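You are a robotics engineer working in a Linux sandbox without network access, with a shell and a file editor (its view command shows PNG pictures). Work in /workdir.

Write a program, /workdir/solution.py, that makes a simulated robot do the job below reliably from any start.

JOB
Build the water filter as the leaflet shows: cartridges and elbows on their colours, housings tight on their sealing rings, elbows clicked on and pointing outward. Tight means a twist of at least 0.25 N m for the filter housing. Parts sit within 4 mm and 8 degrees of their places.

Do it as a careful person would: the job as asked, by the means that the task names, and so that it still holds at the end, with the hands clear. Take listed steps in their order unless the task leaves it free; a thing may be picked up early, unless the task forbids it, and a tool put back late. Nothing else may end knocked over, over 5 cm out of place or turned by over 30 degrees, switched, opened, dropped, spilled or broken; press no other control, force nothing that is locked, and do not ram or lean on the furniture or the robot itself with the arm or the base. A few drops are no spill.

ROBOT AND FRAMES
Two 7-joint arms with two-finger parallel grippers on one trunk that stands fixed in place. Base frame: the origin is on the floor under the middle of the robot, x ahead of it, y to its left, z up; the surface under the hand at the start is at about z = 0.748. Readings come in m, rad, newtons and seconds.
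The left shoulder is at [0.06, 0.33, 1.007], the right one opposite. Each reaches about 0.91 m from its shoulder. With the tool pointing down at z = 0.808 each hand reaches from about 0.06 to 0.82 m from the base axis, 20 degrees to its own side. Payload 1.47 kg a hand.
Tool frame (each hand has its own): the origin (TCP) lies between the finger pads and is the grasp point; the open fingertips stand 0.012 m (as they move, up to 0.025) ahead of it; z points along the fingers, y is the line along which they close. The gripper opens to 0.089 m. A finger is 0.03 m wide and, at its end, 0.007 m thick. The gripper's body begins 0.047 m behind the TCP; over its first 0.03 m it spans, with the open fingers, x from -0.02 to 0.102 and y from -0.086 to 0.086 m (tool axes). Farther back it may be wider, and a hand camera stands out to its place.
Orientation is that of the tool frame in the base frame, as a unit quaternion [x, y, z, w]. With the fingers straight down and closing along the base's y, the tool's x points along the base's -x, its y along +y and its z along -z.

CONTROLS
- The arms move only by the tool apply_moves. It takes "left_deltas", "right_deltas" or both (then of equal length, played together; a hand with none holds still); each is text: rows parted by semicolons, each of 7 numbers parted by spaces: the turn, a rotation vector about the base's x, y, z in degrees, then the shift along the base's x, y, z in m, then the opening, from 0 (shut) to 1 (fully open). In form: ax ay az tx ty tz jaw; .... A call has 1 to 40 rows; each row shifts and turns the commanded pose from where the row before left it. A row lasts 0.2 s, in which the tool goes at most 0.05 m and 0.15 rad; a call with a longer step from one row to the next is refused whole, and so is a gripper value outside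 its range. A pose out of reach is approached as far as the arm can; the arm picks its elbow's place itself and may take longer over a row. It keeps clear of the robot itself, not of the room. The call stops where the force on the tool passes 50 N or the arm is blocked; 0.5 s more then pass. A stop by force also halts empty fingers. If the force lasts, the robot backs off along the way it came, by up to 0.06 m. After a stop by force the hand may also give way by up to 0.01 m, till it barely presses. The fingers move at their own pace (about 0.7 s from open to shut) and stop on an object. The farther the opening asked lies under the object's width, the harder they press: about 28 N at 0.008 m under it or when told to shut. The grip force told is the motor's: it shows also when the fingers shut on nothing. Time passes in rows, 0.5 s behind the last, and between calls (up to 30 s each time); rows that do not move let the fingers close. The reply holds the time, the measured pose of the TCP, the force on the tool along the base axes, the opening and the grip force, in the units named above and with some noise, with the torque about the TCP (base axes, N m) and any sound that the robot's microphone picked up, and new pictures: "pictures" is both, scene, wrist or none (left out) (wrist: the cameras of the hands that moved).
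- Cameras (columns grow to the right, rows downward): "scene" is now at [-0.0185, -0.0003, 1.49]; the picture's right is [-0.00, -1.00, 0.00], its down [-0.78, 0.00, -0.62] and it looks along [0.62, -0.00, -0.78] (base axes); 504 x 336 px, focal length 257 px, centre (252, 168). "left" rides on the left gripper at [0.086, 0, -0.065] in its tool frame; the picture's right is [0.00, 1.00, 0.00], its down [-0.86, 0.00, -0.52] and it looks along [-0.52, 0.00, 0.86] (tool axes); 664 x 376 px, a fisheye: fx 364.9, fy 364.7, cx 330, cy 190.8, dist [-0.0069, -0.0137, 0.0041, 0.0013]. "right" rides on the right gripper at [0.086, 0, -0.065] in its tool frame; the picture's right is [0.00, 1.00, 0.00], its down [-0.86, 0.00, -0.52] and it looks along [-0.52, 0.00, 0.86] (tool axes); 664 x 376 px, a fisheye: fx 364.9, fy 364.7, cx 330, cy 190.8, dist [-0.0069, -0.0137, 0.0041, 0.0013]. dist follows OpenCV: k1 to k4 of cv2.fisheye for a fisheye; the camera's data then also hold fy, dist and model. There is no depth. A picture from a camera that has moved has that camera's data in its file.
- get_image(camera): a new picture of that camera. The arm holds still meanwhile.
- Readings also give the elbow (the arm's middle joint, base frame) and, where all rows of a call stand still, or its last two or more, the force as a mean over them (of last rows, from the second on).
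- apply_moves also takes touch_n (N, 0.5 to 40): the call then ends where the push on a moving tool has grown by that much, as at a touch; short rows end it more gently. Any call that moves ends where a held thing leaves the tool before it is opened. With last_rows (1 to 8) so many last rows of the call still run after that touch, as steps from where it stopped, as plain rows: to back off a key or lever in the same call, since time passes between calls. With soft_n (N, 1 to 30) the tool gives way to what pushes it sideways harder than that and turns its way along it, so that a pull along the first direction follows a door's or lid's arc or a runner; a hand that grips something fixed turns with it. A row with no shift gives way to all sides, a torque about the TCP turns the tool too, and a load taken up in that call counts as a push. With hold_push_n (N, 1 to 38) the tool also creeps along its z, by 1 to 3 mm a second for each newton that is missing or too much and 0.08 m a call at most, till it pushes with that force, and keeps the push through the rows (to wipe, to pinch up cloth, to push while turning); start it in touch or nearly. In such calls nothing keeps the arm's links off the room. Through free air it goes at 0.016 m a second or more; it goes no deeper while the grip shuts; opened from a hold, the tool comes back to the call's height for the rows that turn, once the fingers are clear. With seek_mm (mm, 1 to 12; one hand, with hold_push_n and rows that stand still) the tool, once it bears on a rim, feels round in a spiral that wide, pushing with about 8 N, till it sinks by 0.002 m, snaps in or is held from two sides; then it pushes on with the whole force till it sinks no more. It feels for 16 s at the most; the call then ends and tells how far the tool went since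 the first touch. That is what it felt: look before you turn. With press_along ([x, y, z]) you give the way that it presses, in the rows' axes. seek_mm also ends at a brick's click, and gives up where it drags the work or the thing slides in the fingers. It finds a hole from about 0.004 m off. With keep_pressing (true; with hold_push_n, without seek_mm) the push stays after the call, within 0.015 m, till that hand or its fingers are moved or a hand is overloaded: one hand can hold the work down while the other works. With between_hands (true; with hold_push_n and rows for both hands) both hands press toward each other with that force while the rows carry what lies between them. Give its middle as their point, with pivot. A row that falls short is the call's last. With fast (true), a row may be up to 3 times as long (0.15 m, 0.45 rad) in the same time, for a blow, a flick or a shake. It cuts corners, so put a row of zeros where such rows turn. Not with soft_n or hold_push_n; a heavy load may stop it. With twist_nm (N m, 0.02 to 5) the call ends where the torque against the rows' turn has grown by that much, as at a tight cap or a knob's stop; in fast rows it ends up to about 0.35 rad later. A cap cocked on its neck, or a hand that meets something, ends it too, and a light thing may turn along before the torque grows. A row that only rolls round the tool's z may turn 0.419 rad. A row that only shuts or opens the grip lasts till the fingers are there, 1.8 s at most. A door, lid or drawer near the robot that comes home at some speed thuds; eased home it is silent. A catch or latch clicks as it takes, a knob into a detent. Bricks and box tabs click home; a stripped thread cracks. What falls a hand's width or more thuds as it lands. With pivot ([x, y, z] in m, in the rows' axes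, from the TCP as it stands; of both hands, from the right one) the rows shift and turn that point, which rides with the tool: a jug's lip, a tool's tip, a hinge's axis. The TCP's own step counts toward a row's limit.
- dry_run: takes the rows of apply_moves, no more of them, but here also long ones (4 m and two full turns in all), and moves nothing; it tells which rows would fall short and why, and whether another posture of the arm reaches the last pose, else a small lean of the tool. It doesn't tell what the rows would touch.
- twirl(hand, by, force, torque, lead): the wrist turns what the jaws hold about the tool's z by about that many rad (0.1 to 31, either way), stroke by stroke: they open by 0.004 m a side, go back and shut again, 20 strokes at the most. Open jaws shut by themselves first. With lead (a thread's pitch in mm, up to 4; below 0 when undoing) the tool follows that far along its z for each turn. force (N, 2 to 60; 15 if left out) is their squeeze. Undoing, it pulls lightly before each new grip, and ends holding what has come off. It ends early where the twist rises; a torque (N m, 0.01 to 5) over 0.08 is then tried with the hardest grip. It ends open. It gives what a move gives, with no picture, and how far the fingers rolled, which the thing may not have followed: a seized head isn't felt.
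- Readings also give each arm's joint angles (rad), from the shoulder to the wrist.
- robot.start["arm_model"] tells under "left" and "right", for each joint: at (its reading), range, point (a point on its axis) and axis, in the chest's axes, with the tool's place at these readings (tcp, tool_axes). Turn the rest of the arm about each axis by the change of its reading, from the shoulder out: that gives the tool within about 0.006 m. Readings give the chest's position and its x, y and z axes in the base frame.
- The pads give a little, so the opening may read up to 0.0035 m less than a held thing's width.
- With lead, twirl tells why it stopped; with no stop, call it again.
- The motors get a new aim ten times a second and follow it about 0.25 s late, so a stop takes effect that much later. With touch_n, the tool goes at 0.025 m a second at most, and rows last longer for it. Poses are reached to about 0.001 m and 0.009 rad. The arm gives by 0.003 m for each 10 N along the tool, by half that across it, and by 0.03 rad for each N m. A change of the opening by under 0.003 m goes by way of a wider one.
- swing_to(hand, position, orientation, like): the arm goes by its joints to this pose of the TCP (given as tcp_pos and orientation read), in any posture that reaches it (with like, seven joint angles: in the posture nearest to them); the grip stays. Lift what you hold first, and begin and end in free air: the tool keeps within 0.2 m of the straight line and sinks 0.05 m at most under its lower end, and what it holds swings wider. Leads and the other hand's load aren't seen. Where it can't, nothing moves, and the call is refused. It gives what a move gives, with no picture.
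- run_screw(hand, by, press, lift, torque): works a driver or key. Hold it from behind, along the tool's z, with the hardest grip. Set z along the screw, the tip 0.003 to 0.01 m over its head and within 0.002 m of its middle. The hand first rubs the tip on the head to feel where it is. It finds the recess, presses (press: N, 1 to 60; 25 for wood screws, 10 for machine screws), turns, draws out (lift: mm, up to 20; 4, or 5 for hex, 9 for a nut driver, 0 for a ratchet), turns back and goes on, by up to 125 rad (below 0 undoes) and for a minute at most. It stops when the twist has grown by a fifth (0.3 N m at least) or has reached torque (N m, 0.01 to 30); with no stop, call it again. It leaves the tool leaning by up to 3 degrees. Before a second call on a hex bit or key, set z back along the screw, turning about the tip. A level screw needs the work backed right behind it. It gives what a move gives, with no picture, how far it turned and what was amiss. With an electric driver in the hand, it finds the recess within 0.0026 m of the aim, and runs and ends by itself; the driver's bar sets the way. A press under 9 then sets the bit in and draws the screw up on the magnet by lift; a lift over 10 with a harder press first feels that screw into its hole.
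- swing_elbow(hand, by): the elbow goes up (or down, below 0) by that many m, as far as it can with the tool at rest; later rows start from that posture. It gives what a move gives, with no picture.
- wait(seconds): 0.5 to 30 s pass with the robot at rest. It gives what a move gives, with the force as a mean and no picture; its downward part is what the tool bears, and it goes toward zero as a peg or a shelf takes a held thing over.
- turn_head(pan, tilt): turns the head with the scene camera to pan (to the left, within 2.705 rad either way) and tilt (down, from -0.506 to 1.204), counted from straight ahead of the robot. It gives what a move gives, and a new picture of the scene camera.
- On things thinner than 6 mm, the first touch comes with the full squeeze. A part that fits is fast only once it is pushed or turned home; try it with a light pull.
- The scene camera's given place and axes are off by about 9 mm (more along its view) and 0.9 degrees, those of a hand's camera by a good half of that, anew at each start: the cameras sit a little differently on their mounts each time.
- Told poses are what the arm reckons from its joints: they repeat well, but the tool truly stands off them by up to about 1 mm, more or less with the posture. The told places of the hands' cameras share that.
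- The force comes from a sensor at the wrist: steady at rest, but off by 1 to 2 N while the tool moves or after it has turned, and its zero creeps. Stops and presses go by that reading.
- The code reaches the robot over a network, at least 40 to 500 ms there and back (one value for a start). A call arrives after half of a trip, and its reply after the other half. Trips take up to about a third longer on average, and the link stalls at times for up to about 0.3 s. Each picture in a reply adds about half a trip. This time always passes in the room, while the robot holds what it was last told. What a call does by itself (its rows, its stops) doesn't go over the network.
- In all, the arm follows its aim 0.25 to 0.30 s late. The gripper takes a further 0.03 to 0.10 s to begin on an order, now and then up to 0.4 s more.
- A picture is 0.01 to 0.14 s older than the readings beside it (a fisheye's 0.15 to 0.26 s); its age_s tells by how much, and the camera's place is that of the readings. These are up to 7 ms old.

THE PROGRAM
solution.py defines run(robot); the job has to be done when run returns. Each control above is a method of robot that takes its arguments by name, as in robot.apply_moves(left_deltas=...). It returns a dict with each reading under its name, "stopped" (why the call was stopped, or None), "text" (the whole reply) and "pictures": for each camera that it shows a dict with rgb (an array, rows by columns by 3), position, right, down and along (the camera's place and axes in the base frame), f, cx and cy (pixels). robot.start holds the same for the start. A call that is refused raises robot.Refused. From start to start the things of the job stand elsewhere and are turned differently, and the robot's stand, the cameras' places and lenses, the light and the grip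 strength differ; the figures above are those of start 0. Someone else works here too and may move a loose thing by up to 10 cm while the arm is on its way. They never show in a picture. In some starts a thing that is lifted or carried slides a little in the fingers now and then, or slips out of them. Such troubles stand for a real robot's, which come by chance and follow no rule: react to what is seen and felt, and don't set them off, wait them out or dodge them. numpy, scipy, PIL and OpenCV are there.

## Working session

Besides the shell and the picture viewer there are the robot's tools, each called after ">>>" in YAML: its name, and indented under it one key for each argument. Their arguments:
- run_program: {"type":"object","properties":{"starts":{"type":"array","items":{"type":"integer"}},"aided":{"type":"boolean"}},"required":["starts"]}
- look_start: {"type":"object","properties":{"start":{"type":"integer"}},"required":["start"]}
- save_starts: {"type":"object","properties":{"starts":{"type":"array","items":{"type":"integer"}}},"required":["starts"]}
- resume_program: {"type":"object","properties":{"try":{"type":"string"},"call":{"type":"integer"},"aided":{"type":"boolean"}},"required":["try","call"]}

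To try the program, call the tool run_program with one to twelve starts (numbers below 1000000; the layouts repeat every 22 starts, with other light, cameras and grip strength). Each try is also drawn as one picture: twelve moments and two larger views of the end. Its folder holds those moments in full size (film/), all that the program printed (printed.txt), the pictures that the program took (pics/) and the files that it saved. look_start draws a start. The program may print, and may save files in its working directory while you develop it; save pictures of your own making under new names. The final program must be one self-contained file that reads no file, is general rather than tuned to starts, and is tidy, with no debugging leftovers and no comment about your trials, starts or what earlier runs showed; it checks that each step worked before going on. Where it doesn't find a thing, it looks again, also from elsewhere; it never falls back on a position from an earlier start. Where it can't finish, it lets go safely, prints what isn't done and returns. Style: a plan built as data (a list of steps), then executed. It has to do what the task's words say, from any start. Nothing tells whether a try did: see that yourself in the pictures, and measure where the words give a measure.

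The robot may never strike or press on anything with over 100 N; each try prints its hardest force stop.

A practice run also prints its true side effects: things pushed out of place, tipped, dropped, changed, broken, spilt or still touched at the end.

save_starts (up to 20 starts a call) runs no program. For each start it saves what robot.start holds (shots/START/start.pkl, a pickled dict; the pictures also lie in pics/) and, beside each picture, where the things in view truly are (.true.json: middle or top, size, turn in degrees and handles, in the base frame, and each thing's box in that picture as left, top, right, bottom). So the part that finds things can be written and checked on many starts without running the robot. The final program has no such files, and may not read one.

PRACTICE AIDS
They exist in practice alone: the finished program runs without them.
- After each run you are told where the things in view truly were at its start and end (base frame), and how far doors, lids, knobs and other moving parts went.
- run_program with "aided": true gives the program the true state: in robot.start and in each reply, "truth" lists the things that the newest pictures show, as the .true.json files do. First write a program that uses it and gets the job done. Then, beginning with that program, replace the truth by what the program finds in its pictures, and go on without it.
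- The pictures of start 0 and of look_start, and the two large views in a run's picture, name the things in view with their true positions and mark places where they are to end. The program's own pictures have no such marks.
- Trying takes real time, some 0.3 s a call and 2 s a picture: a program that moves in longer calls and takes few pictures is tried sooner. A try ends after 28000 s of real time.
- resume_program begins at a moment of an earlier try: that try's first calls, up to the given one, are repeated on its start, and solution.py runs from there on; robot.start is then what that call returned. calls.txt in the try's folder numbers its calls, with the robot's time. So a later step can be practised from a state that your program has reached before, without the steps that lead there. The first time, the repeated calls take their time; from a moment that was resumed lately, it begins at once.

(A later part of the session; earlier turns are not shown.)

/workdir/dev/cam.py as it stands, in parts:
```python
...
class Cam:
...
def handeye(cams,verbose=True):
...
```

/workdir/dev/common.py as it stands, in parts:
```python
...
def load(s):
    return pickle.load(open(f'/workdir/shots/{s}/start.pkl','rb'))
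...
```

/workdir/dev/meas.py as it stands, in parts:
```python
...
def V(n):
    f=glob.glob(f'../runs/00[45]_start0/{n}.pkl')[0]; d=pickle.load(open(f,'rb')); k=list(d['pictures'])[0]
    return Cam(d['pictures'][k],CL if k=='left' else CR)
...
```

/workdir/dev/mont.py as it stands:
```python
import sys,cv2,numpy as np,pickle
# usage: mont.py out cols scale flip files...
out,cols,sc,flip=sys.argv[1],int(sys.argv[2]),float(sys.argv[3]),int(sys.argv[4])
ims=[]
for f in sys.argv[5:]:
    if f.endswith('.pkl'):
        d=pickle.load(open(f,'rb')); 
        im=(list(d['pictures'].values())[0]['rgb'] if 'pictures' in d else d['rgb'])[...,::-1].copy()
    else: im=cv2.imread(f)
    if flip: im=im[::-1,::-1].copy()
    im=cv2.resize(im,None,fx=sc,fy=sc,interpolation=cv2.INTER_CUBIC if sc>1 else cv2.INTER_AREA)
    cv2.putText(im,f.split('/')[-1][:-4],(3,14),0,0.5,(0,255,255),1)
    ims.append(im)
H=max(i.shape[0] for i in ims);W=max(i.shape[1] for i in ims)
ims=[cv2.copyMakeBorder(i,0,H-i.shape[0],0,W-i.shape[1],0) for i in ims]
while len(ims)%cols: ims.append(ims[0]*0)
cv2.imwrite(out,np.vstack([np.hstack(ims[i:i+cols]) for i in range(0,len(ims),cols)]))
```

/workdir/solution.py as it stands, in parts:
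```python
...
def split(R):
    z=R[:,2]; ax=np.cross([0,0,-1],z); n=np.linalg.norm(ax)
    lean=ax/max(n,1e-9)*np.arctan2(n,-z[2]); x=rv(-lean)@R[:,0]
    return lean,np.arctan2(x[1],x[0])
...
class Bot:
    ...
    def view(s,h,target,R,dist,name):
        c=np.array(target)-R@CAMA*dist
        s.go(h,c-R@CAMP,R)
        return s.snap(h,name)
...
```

View /workdir/dev/a.png

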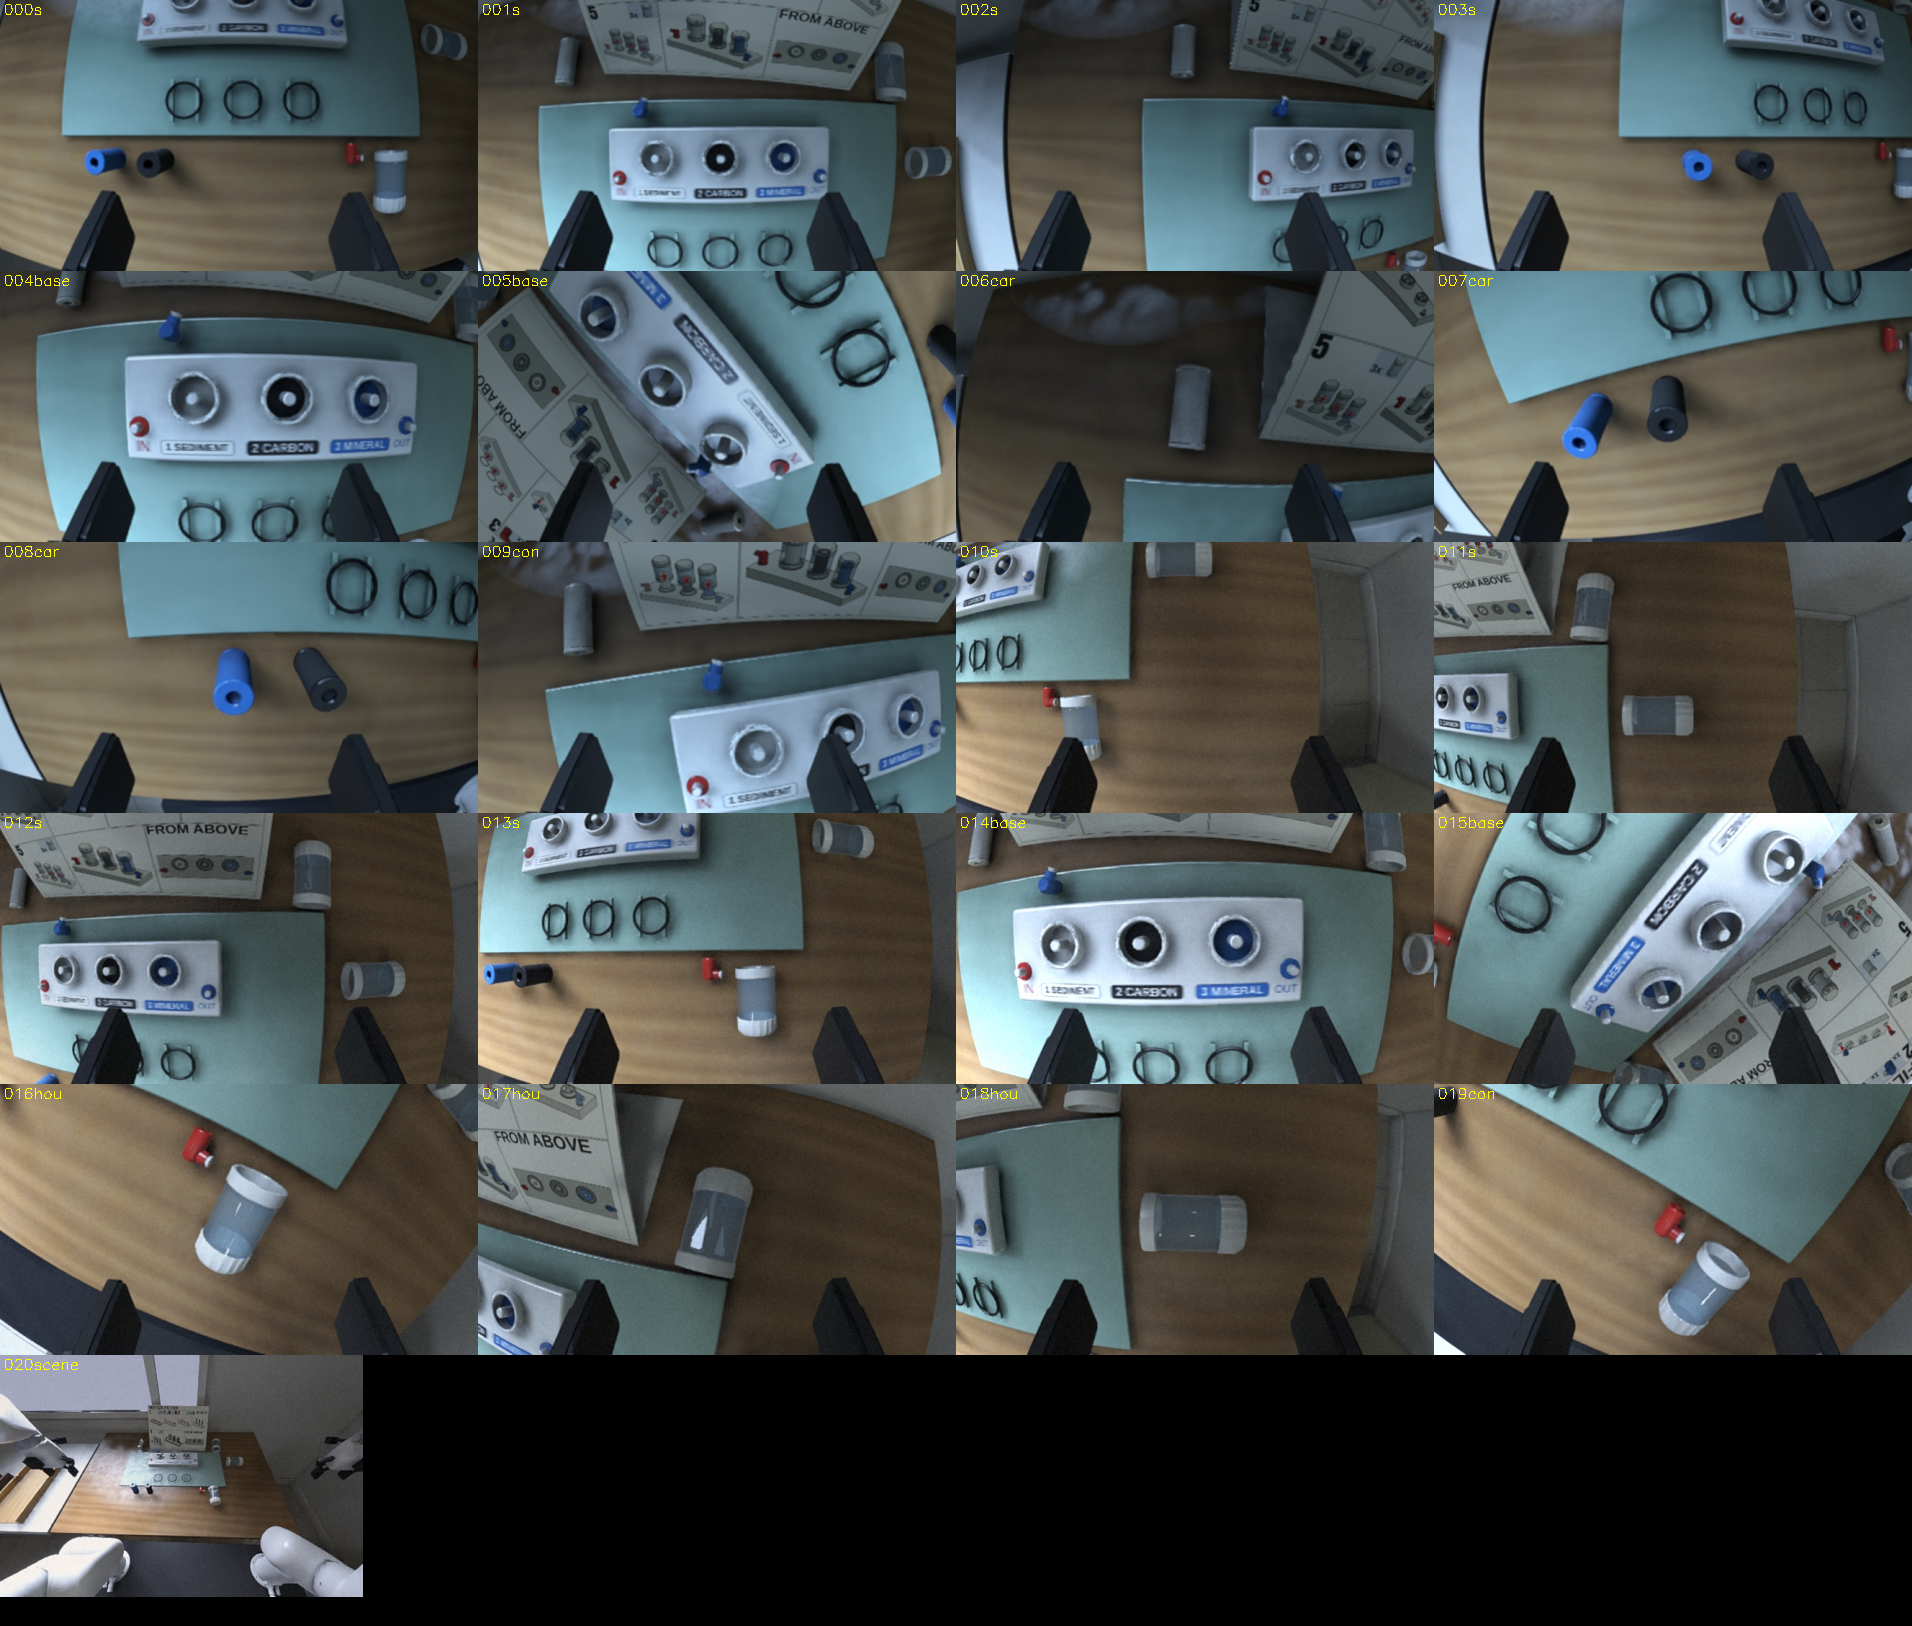

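View /workdir/dev/b.png

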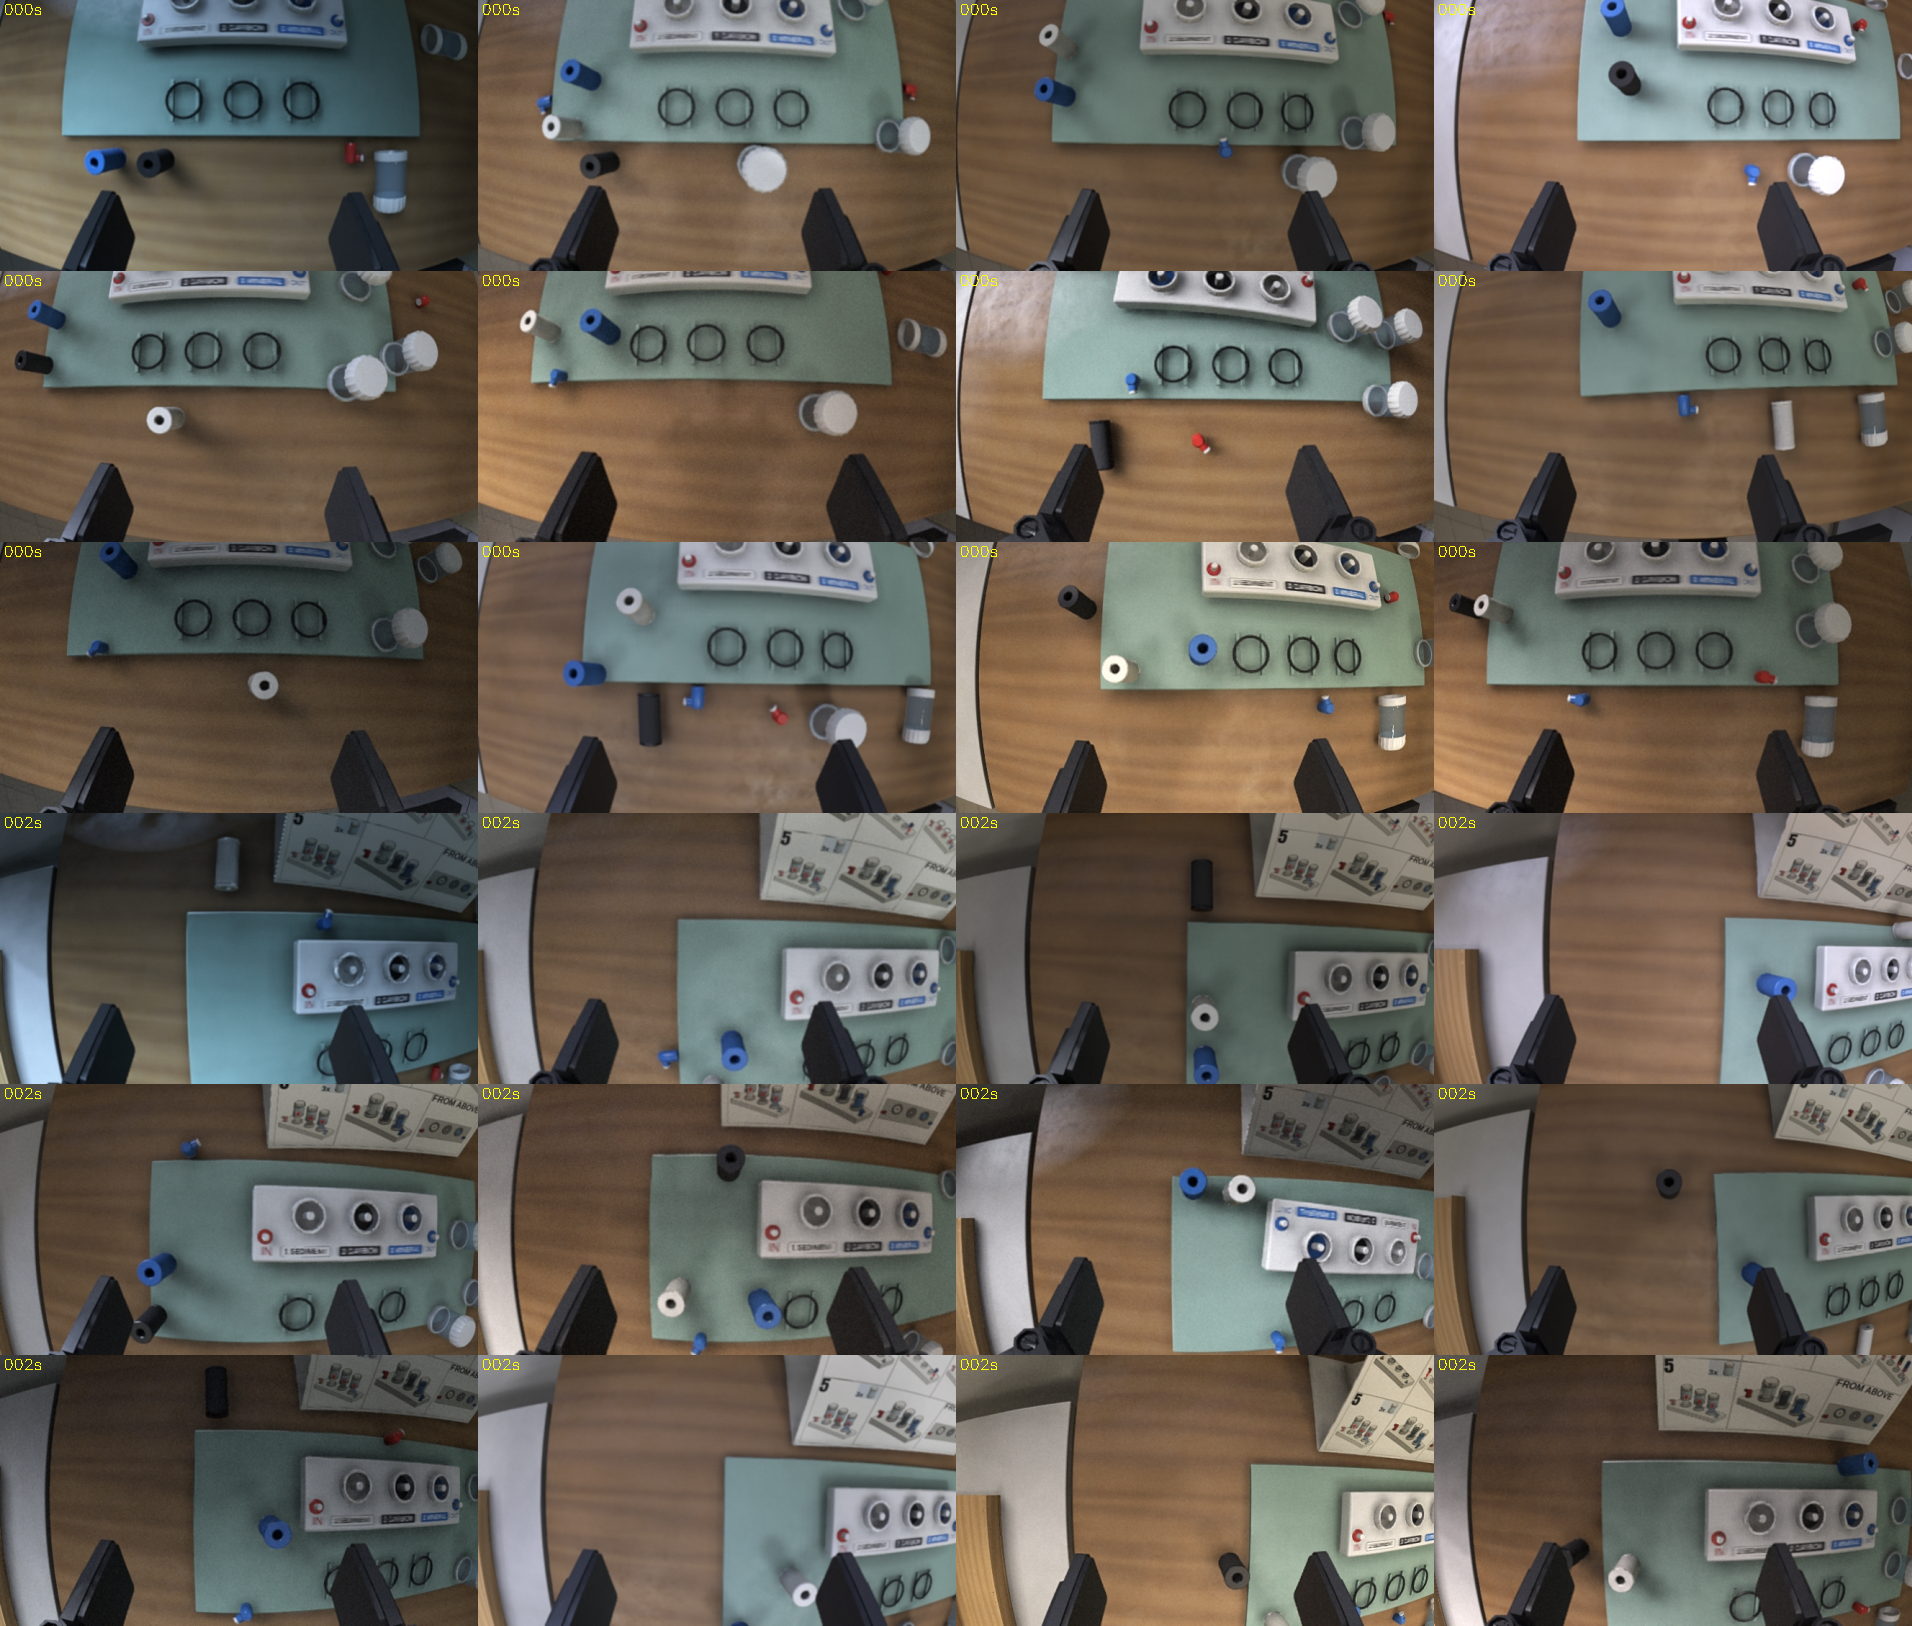

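```bash
cd /workdir; mkdir -p src
cat > src/10_geometry.py <<'E'
import itertools
from dataclasses import dataclass, field

import cv2
import numpy as np
from scipy import ndimage
from scipy.spatial.transform import Rotation

# ---------------------------------------------------------------------------
# Geometry: a pose is a 4 x 4 matrix, lengths are in m and angles in rad
# ---------------------------------------------------------------------------

X, Y, Z = np.eye(3)
DEG = np.pi / 180


def pose(axes=None, origin=(0, 0, 0)):
    result = np.eye(4)
    if axes is not None:
        result[:3, :3] = axes
    result[:3, 3] = origin
    return result


def shift(offset):
    return pose(origin=offset)


def turn(vector):
    return pose(cv2.Rodrigues(np.asarray(vector, float))[0])


def turn_about(point, vector):
    return shift(point) @ turn(vector) @ shift(-np.asarray(point))


def nudge(six):
    """The pose given by three shifts and a rotation vector."""
    return shift(six[:3]) @ turn(six[3:])


def inverse(frame):
    return pose(frame[:3, :3].T, -frame[:3, :3].T @ frame[:3, 3])


def carry(frame, points):
    return np.asarray(points) @ frame[:3, :3].T + frame[:3, 3]


def turn_between(start, end):
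    return Rotation.from_matrix(end[:3, :3] @ start[:3, :3].T).as_rotvec()


def length(vectors):
    return np.linalg.norm(vectors, axis=-1)


def unit(vectors):
    return vectors / np.maximum(length(vectors), 1e-12)[..., None]


def wrap(angle):
    return (angle + np.pi) % (2 * np.pi) - np.pi


def heading(vector):
    return np.arctan2(vector[1], vector[0])


def angle_between(first, second):
    return np.arccos(np.clip(unit(first) @ unit(second), -1, 1))


@dataclass
class Solid:
    """A box of three half sizes, or a tube of a middle radius, half wall and half height."""
    frame: np.ndarray
    half: tuple
    radius: float = None

    def distance(self, points):
        local = (points - self.frame[:3, 3]) @ self.frame[:3, :3]
        x, y, z = local[..., 0], local[..., 1], local[..., 2]
        spans = (x, y, z) if self.radius is None else (np.hypot(x, y) - self.radius, z)
        over = np.array([np.abs(span) - half for span, half in zip(spans, self.half)])
        return np.sqrt((np.maximum(over, 0) ** 2).sum(0)) + np.minimum(over.max(0), 0)

    def moved(self, frame):
        return Solid(frame @ self.frame, self.half, self.radius)


def box(xs, ys, zs):
    spans = np.array([xs, ys, zs], float)
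    return Solid(shift(spans.mean(1)), np.abs(spans[:, 1] - spans[:, 0]) / 2)


def tube(outer, low, high, inner=None):
    inner = -outer if inner is None else inner
    return Solid(shift(Z * (low + high) / 2), ((outer - inner) / 2, (high - low) / 2),
                 (outer + inner) / 2)


def distance_to(solids, points):
    return np.min([solid.distance(points) for solid in solids], axis=0)


# An edge is an array with a row for each of its points: place, direction and girth.
# With a girth, the point stands for one side of the outline of a rod that thick.

def line(start, end, girth=0.0, gap=0.003):
    start, end = np.array(start, float), np.array(end, float)
    count = max(2, int(length(end - start) / gap) + 1)
    return np.column_stack([np.linspace(start, end, count),
                            np.tile(unit(end - start), (count, 1)), np.full(count, girth)])


def circle(radius, height, girth=0.0, gap=0.003):
    angles = np.linspace(0, 2 * np.pi, max(12, int(2 * np.pi * radius / gap)), endpoint=False)
    cos, sin, one = np.cos(angles), np.sin(angles), np.ones(len(angles))
    return np.column_stack([radius * cos, radius * sin, height * one, -sin, cos, 0 * one,
                            girth * one])


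def flanks(radius, low, high, gap=0.003):
    return np.vstack([line(Z * low, Z * high, side * radius, gap) for side in (1, -1)])


def moved_edges(frame, *edges):
    rows = np.vstack(edges)
    return np.column_stack([carry(frame, rows[:, :3]), rows[:, 3:6] @ frame[:3, :3].T,
                            rows[:, 6]])
E
cd dev; cat > data.py <<'E'
import pickle,glob,numpy as np
STARTS=[1,3,4,6,7,9,10,11,17,18,19,21]
def recs(s,run='007'):
    out=[]
    for f in sorted(glob.glob(f'/workdir/runs/{run}_start{s}/0*.pkl')):
        d=pickle.load(open(f,'rb')); d['hand']=list(d['pictures'])[0]; d['pic']=d['pictures'][d['hand']]; d['kind']=f.split('/')[-1][3:-4]; d['file']=f; out.append(d)
    return out
def truth(s,run='007'):
    out=[]
    for r in recs(s,run):
        for t in r['truth']:
            if not any(o['name']==t['name'] and np.linalg.norm(np.subtract(o['centre'],t['centre']))<0.02 for o in out): out.append(t)
    return out
E
python3 -c "
from cam import *
from data import *
C={}
for s in STARTS:
    R=recs(s)
    for h in ('left','right'):
        print(s,h,end=' '); C[s,h]=handeye([Cam(r['pic']) for r in R if r['hand']==h])
pickle.dump(C,open('epi.pkl','wb'))
a=np.array(list(C.values())); print(a.mean(0)*1000,a.std(0)*1000)
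print({(r['pic']['f'],r['pic']['cx'],r['pic']['cy']) for s in STARTS for r in recs(s) if r['hand']!='scene'})
"
cat > fing.py <<'E'
from meas import *
def tip(w): return -0.030+np.sqrt(0.055**2-(w/2-0.009)**2)
ims=[]
for n,w in (('f100l',.0887),('f100r',.0887),('f040l',.036)):
    c=V(n); im=c.rgb[230:376,100:560,::-1]; im=(255*(im/255.)**0.5).astype(np.uint8)
    ims.append(cv2.resize(im,None,fx=3.5,fy=3.5,interpolation=cv2.INTER_CUBIC))
cv2.imwrite('a.png',np.vstack(ims))
E
python3 fing.py
```

```text
1 left corr mm [ 2.85 -0.45  8.37] deg [-0.181  0.157 -0.01 ] 881 med 0.3381279954811133 sd [0.11 0.26 0.49 0.4  0.34 0.29]
1 right corr mm [0.37 0.15 5.67] deg [0.032 0.016 0.558] 496 med 0.5805407076165627 sd [0.16 0.35 0.57 0.77 0.58 0.46]
3 left corr mm [  4.33  -0.07 -10.58] deg [-0.47   0.507 -0.314] 746 med 0.37116393801255787 sd [0.13 0.34 0.37 0.54 0.4  0.34]
3 right corr mm [-0.08 -5.24 -1.7 ] deg [-0.61   0.279  0.213] 998 med 0.42219368150643816 sd [0.12 0.31 0.22 0.67 0.36 0.24]
4 left corr mm [0.77 3.13 7.23] deg [-0.366  0.624 -0.721] 916 med 0.4648325042866438 sd [0.13 0.24 0.24 0.47 0.43 0.3 ]
4 right corr mm [ 0.55  5.17 -7.35] deg [-0.041  0.46   0.203] 651 med 0.5689397019003649 sd [0.16 0.42 0.52 0.8  0.49 0.45]
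6 left corr mm [-1.25 -0.58 10.31] deg [-0.27  0.41 -0.94] 767 med 0.37158311863551513 sd [0.1  0.28 0.21 0.57 0.34 0.29]
6 right corr mm [-3.46  1.07  3.94] deg [-0.349 -0.314 -0.412] 503 med 0.37369563527149513 sd [0.15 0.4  0.62 0.58 0.46 0.46]
7 left corr mm [-4.46 -2.22  2.64] deg [0.053 0.604 0.002] 422 med 0.5734655736838776 sd [0.17 0.39 0.36 0.87 0.55 0.37]
7 right corr mm [4.15 1.67 3.78] deg [-0.187  0.163 -0.392] 913 med 0.4269709673891873 sd [0.13 0.28 0.28 0.53 0.4  0.28]
9 left corr mm [ 3.27  0.15 -1.52] deg [-0.299  0.144  0.022] 952 med 0.3342245528676726 sd [0.11 0.19 0.23 0.43 0.34 0.29]
9 right corr mm [-0.08  4.05  4.55] deg [ 0.316 -0.029 -0.404] 601 med 0.3616600864243421 sd [0.16 0.27 0.26 0.61 0.53 0.27]
10 left corr mm [ 3.25  2.02 -1.61] deg [ 0.165 -0.12  -0.325] 985 med 0.43517006616942083 sd [0.12 0.3  0.21 0.57 0.36 0.26]
10 right corr mm [-0.22  3.33  3.64] deg [ 0.053  0.12  -0.189] 634 med 0.3905376914553449 sd [0.15 0.4  0.52 0.73 0.52 0.37]
11 left corr mm [-3.94  0.19 -4.23] deg [ 0.374  0.304 -0.638] 879 med 0.44832529019061107 sd [0.14 0.27 0.26 0.53 0.44 0.29]
11 right corr mm [ 4.66 -4.06 -2.82] deg [-0.42  -0.026 -0.051] 791 med 0.5088692504058628 sd [0.16 0.39 0.5  0.54 0.5  0.33]
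17 left corr mm [ 2.56  4.13 -3.61] deg [ 0.059  0.339 -0.088] 710 med 0.42892598144699656 sd [0.14 0.33 0.26 0.63 0.47 0.32]
17 right corr mm [-2.93 -1.1  -5.03] deg [-0.31  -0.047 -0.276] 1506 med 0.4313206840518367 sd [0.11 0.21 0.19 0.41 0.36 0.23]
18 left corr mm [ 6.56 -0.85  5.61] deg [-0.072 -0.998 -0.256] 972 med 0.3936817676089901 sd [0.11 0.28 0.28 0.55 0.34 0.26]
18 right corr mm [ 4.21  1.24 -2.04] deg [ 0.052 -0.265 -0.111] 770 med 0.6307774047485217 sd [0.15 0.5  0.7  0.89 0.54 0.33]
19 left corr mm [-0.8   7.76 14.78] deg [ 0.241 -0.652 -0.611] 1028 med 0.3949742411812379 sd [0.11 0.21 0.17 0.46 0.35 0.25]
19 right corr mm [ 0.83 -3.6  -8.6 ] deg [-0.638  0.167  0.331] 716 med 0.3915929982557762 sd [0.13 0.28 0.43 0.61 0.44 0.39]
21 left corr mm [ 0.26  7.64 -3.55] deg [-0.115 -0.27  -0.364] 994 med 0.41362595763930904 sd [0.22 0.37 0.5  0.57 0.59 0.3 ]
21 right corr mm [-3.37  3.04 -2.77] deg [-0.176  0.178  0.184] 665 med 0.4529541377668274 sd [0.2  0.4  0.34 0.73 0.57 0.38]
[ 0.75042037  1.10786766  0.63067739 -2.29689399  1.27321251 -3.33654828] [2.97397449 3.24991699 6.15309144 4.68826042 6.54600334 6.03773301]
{(364.9, 330.0, 190.8)}
```

View /workdir/dev/a.png

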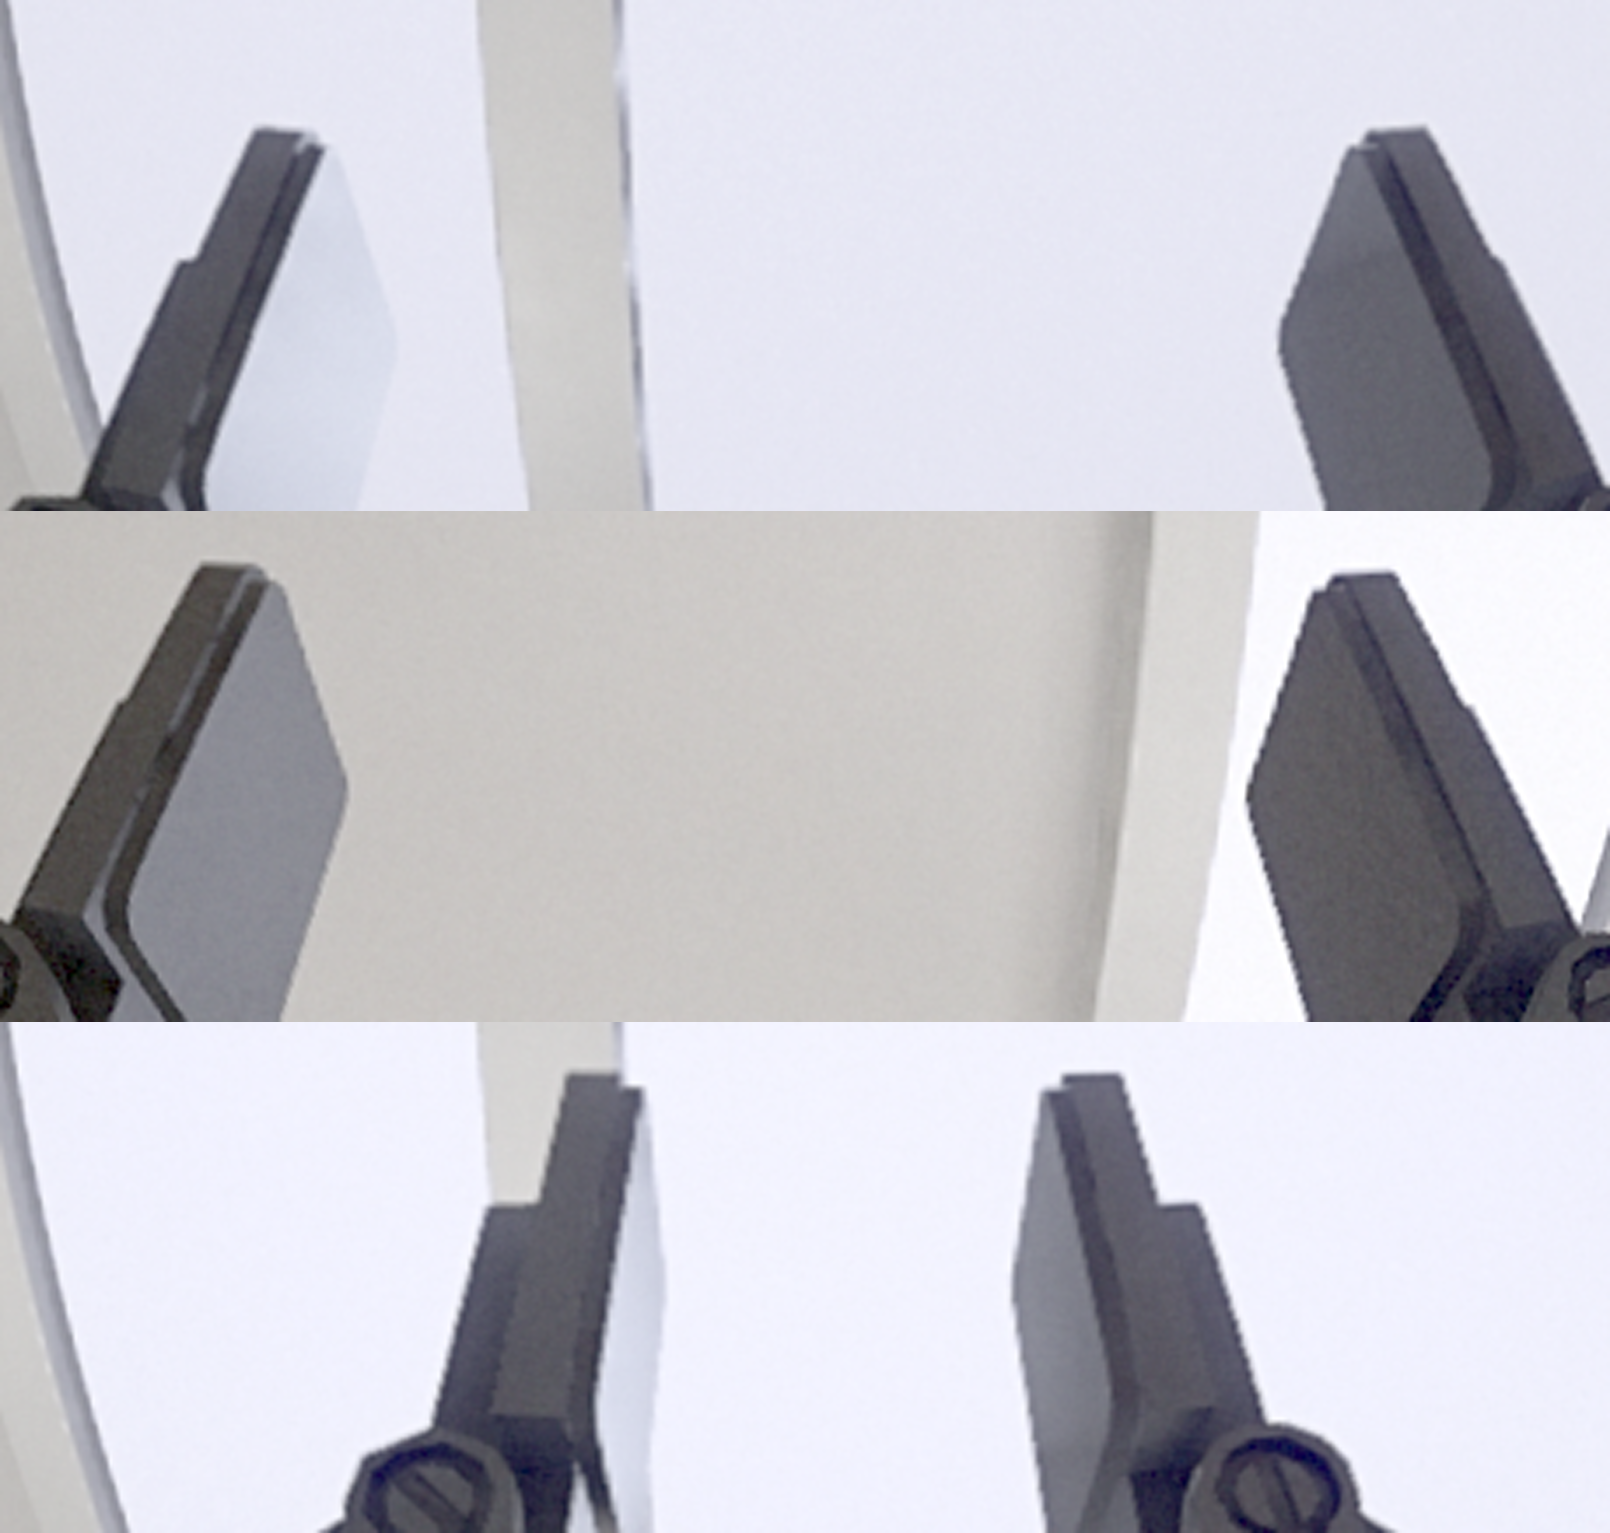

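```bash
cd /workdir; cat > src/30_vision.py <<'E'


# ---------------------------------------------------------------------------
# Pictures, and fitting the outline of a shape to them
# ---------------------------------------------------------------------------

class View:
    """A picture of a hand's fisheye camera. The mount corrects the camera's told pose."""

    def __init__(self, picture, tool, width, mount):
        left, _, right = np.linalg.svd(
            np.column_stack([picture["right"], picture["down"], picture["along"]]))
        self.told = pose(left @ right, picture["position"])
        self.focal = np.array([picture["f"], picture["fy"]])
        self.centre = np.array([picture["cx"], picture["cy"]])
        self.lens = np.r_[picture["dist"][::-1], 1]
        self.image = cv2.GaussianBlur(np.asarray(picture["rgb"], np.float32), (0, 0), 0.8)
        self.tool, self.width = tool, width
        self.set_mount(mount)

    def set_mount(self, mount):
        self.frame = self.told @ mount
        self.eye = self.frame[:3, 3]
        self.open = np.zeros(self.image.shape[:2], np.float32)
        self.open[4:-4, 4:-4] = 1
        for solid in finger_solids(self.width):
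            corners = np.array(list(itertools.product((-1, 1), repeat=3))) * (solid.half + 0.0008)
            pixels = self.project(carry(self.tool @ solid.frame, corners))
            cv2.fillConvexPoly(self.open, cv2.convexHull(pixels.round().astype(np.int32)), 0)

    def pixels(self, points):
        """Where points, given in the camera's frame, show in the picture."""
        across = np.maximum(np.hypot(points[..., 0], points[..., 1]), 1e-9)
        angle = np.arctan2(across, points[..., 2])
        scale = angle * np.polyval(self.lens, angle ** 2) / across
        return points[..., :2] * scale[..., None] * self.focal + self.centre

    def project(self, points):
        return self.pixels(carry(inverse(self.frame), points))

    def shows(self, points, hiders=()):
        shown = sample(self.open, self.project(points)) > 0.9
        return shown & ~hidden(points, self.eye, hiders)


def sample(image, pixels):
    grid = pixels.astype(np.float32).reshape(-1, pixels.shape[-2], 2)
    values = cv2.remap(image, grid, None, cv2.INTER_LINEAR, borderMode=cv2.BORDER_REPLICATE)
    return values.reshape(pixels.shape[:-1] + image.shape[2:])


RAY_STEPS = np.r_[0.001, np.arange(0.002, 0.03, 0.002), np.arange(0.03, 0.15, 0.008)]


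def hidden(points, eye, solids):
    """Which of the points have a solid between them and the eye."""
    result = np.zeros(len(points), bool)
    toward = unit(eye - points)
    for solid in solids:
        offset = solid.frame[:3, 3] - points
        size = length(np.array(solid.half)) + (solid.radius or 0)
        near = ~result & (length(np.cross(offset, toward)) < size)
        if near.any():
            steps = np.minimum(RAY_STEPS, length(eye - points[near])[:, None])
            rays = points[near, None] + toward[near, None] * steps[..., None]
            result[near] = (solid.distance(rays) < -0.0004).any(1)
    return result


@dataclass
class Sight:
    """A shape as one view should show it; place(x) is its pose in the camera's frame."""
    view: View
    shape: object
    place: object
    hiders: tuple = ()
    masked: bool = True

    def outline(self, x):
        """The visible edge points in the shape's frame, with their pixels and normals."""
        frame = self.place(x)
        eye = inverse(frame)[:3, 3]
        places, directions, girths = np.hsplit(self.shape.edges, [3, 6])
        toward = eye - places
        toward -= directions * (toward * directions).sum(1, keepdims=True)
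        sine = np.minimum(np.abs(girths) / (length(toward)[:, None] + 1e-9), 1)
        points = (places + girths * np.sqrt(1 - sine ** 2) * np.cross(directions, unit(toward))
                  + np.abs(girths) * sine * unit(toward))
        pixels = self.view.pixels(carry(frame, points))
        keep = (sine[:, 0] < 0.9) & (pixels > 4).all(1)
        keep &= (pixels < np.array(self.view.open.shape[::-1]) - 5).all(1)
        if self.masked:
            keep &= sample(self.view.open, pixels) > 0.9
        keep[keep] = ~hidden(points[keep], eye, self.shape.solids)
        keep[keep] = ~hidden(carry(self.view.frame @ frame, points[keep]), self.view.eye,
                             self.hiders)
        points, pixels = points[keep], pixels[keep]
        along = unit(self.view.pixels(carry(frame, points + 1e-4 * directions[keep])) - pixels)
        self.kept = keep
        return points, pixels, along[:, ::-1] * (1, -1)

    def match(self, x, reach):
        """Look for an edge of the picture within reach pixels of each outline point."""
        self.points, self.pixels, self.normals = self.outline(x)
        self.offsets = self.weights = np.zeros(len(self.points))
        if len(self.points) == 0:
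            return
        steps = np.arange(-reach - 1.5, reach + 1.6, 0.5)
        centres = self.pixels[:, None] + self.normals[:, None] * steps[:, None]
        aside = 1.5 * self.normals[:, None, ::-1] * (1, -1)
        left, middle, right = (sample(self.view.image, centres + k * aside) for k in (-1, 0, 1))
        profile = (left + middle + right) / 3
        across = length(profile[:, 2:] - profile[:, :-2])
        along = length(right - left)[:, 1:-1] / 3
        strength = np.maximum(across - along, 0) / np.sqrt(profile[:, 1:-1].mean(2) + 20)
        peaks = (across[:, 1:-1] >= across[:, 2:]) & (across[:, 1:-1] > across[:, :-2])
        merit = peaks * np.sqrt(strength[:, 1:-1]) * np.exp(-(steps[2:-2] / reach) ** 2)
        rows, best = np.arange(len(merit)), merit.argmax(1)
        before, top, after = (across[rows, best + k] for k in range(3))
        fraction = (before - after) / np.minimum(before - 2 * top + after, -1e-6) / 2
        self.offsets = steps[best + 2] + 0.5 * np.clip(fraction, -1, 1)
        self.weights = np.clip(strength[rows, best + 1] / 0.4 - 0.25, 0, 1) * peaks[rows, best]

    def misses(self, x):
        moved = self.view.pixels(carry(self.place(x), self.points)) - self.pixels
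        return (moved * self.normals).sum(1) - self.offsets


def align(sights, spread, reaches=(8, 5, 3, 2), start=None):
    """Find the x, expected within spread of zero, that lays the outlines on the pictures.

    Returns x and the share of the outline that has an edge of the picture under it."""
    spread = np.array(spread, float)
    x = np.zeros(len(spread)) if start is None else np.array(start, float)

    def misses(at):
        return np.concatenate([sight.misses(at) for sight in sights])

    for reach in reaches:
        for sight in sights:
            sight.match(x, reach)
        weights = np.concatenate([sight.weights for sight in sights])
        if len(weights) < 8:
            return x, 0.0
        miss = misses(x)
        slopes = np.column_stack([(misses(x + 1e-3 * step) - miss) / 1e-3
                                  for step in np.diag(spread)])
        change = np.zeros(len(x))
        for tolerance in reach * np.array([1, 0.6, 0.4, 0.3, 0.25]):
            left = miss + slopes @ change
            trust = weights / (1 + (left / tolerance) ** 2)
            change = -np.linalg.solve((slopes.T * trust) @ slopes + np.eye(len(x)),
                                      slopes.T @ (trust * miss) + x / spread)
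        x = x + change * spread
    return x, float(np.mean(weights * np.exp(-(misses(x) / 1.3) ** 2)))
E
cat > src/20_shapes.py <<'E'


@dataclass
class Shape:
    edges: np.ndarray
    solids: list


def fingertip(width):
    """How far the fingertips stand ahead of the TCP: the fingers swing on links."""
    return np.sqrt(0.055 ** 2 - (width / 2 - 0.009) ** 2) - 0.030


def finger_solids(width):
    pad, tip = width / 2, fingertip(width)
    pieces = [(0.016, 0, 0.007, 0.018, 0), (0.016, 0, 0.0115, 0.042, 0.016),
              (0.018, 0.003, 0.021, 0.056, 0.038), (0.018, 0.012, 0.036, 0.07, 0.048)]
    return [box((-half, half), (side * (pad + inner), side * (pad + outer)),
                (tip - back, tip - front))
            for side in (1, -1) for half, inner, outer, back, front in pieces]
E
cat > dev/build.py <<'E'
import glob,sys
def text(pat='*'): return ''.join(open(f).read() for f in sorted(glob.glob('/workdir/src/[0-9]*.py')))
if __name__=='__main__':
    open('/workdir/solution.py','w').write(text()+''.join(open(f).read() for f in sys.argv[1:]))
E
cat > dev/S.py <<'E'
import glob as _g
for _f in sorted(_g.glob('/workdir/src/[0-9]*.py')): exec(compile(open(_f).read(),_f,'exec'),globals())
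def mkview(r,mount=np.eye(4)):
    h=r['hand']; st=r['state']
    return View(r['pic'],pose(Rotation.from_quat(st[h+'_orientation']).as_matrix(),st[h+'_tcp_pos']),st[h+'_width'],mount)
def draw(sight,x,sc=3,crop=True,pad=20,gamma=0.7):
    sight.match(x,2)
    im=(255*(np.clip(sight.view.image,0,255)/255)**gamma).astype(np.uint8)[...,::-1]
    p=sight.pixels
    lo=np.maximum(p.min(0)-pad,0).astype(int) if crop and len(p) else np.zeros(2,int); hi=(p.max(0)+pad).astype(int) if crop and len(p) else np.array([664,376])
    im=cv2.resize(im[lo[1]:hi[1],lo[0]:hi[0]],None,fx=sc,fy=sc,interpolation=cv2.INTER_CUBIC)
    for q,o,w in zip(p,sight.offsets,sight.weights):
        cv2.circle(im,tuple((((q-lo+0.5)*sc-0.5)*16).astype(int)),20,(0,255,0) if abs(o)<1 and w>0.5 else (0,0,255),-1,cv2.LINE_AA,4)
    return im
def sheet(ims,f='/workdir/dev/a.png',W=1800):
    rows=[[]];w=0
    for i in ims:
        if w+i.shape[1]>W and rows[-1]: rows.append([]);w=0
        rows[-1].append(i);w+=i.shape[1]
    W=max(sum(i.shape[1] for i in r) for r in rows)
    out=[]
    for r in rows:
        H=max(i.shape[0] for i in r); a=np.hstack([cv2.copyMakeBorder(i,0,H-i.shape[0],0,0,0) for i in r]); out.append(cv2.copyMakeBorder(a,0,0,0,W-a.shape[1],0))
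    cv2.imwrite(f,np.vstack(out))
E
cd dev; cat > fing2.py <<'E'
from S import *
from data import *
np.set_printoptions(suppress=True,linewidth=200,precision=2)
EPI=pickle.load(open('epi.pkl','rb'))
def fshape(w,p):
    pad,tip=w/2,fingertip(w); E=[]
    for s in (1,-1):
        E+= [line((-0.011,s*(pad+p[6]),tip-p[0]),(0.011,s*(pad+p[6]),tip-p[0]),gap=0.002), line((-p[1],s*(pad+p[6]),tip-0.006),(-p[1],s*(pad+p[6]),tip-0.032),gap=0.002),
             line((0.015,s*(pad+0.003),tip-p[2]),(0.015,s*(pad+0.0055),tip-p[2]),gap=0.0005),
             line((0.016,s*(pad+p[3]),tip-0.004),(0.016,s*(pad+p[3]),tip-0.014),gap=0.002),
             line((p[5],s*(pad+p[4]),tip-0.019),(p[5],s*(pad+p[4]),tip-0.036),gap=0.002)]
    return Shape(np.vstack(E),[])
p0=np.array([0.0015,0.015,0.001,0.0065,0.0105,0.011,0.0])
D=[]
for s in STARTS:
    R=recs(s)
    for h in ('left','right'):
        vs=[mkview(r) for r in R if r['hand']==h]
        nom=np.mean([inverse(v.tool)@v.told for v in vs],0)
        v=vs[0]; v.image=np.mean([u.image for u in vs],0)
        D.append((s,h,v,nom))
print(np.mean([d[3] for d in D],0).round(5).tolist(),np.std([d[3] for d in D],0).max())
ims=[];out=[]
for s,h,v,nom in D:
    sg=Sight(v,fshape(v.width,p0),lambda x,nom=nom:inverse(nom@nudge(x)),masked=False)
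    e=EPI[s,h]
    if len(ims)<4: ims.append(draw(sg,e))
    sg2=Sight(v,sg.shape,lambda x:inverse(nom@nudge(e+np.r_[x,0,0,0])),masked=False)
    x,sc=align([sg2],[0.01]*3); out.append(x*1000)
    print(s,h,x*1000,round(sc,2))
print(np.mean(out,0),np.std(out,0))
sheet(ims)
E
python3 fing2.py
```

```text
[[-0.00061, -0.85592, -0.5171, 0.08658], [1.0, -0.0005, -0.00036, -0.00018], [5e-05, -0.5171, 0.85592, -0.06483], [0.0, 0.0, 0.0, 1.0]] 0.0012823454682084196
1 left [ 0.84  1.29 -0.54] 0.71
1 right [1.26 0.35 1.72] 0.7
3 left [-0.76  1.34  0.7 ] 0.72
3 right [-1.49  1.2   0.25] 0.76
4 left [0.61 0.29 1.74] 0.75
4 right [0.39 0.49 1.41] 0.78
6 left [-0.23  1.22  1.26] 0.7
6 right [-0.24  1.67  0.57] 0.72
7 left [-0.67  0.85  1.19] 0.71
7 right [-1.27  0.79  0.57] 0.74
9 left [-0.71  1.14  0.51] 0.72
9 right [-1.69  1.26  0.09] 0.73
10 left [ 1.02 -0.41  0.87] 0.74
10 right [1.54 0.5  0.72] 0.72
11 left [-0.28  0.86  0.09] 0.74
11 right [-0.53  0.62  1.73] 0.77
17 left [ 0.07 -1.14  0.88] 0.74
17 right [ 0.57 -1.44  1.48] 0.69
18 left [ 0.4  -0.35  0.64] 0.74
18 right [ 0.35 -0.83  1.12] 0.75
19 left [-0.67  0.48  0.88] 0.73
19 right [ 0.09 -0.78  1.04] 0.8
21 left [-0.17 -0.6   0.82] 0.73
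21 right [-0.05 -1.41  0.33] 0.7
[-0.07  0.31  0.84] [0.81 0.92 0.56]
```

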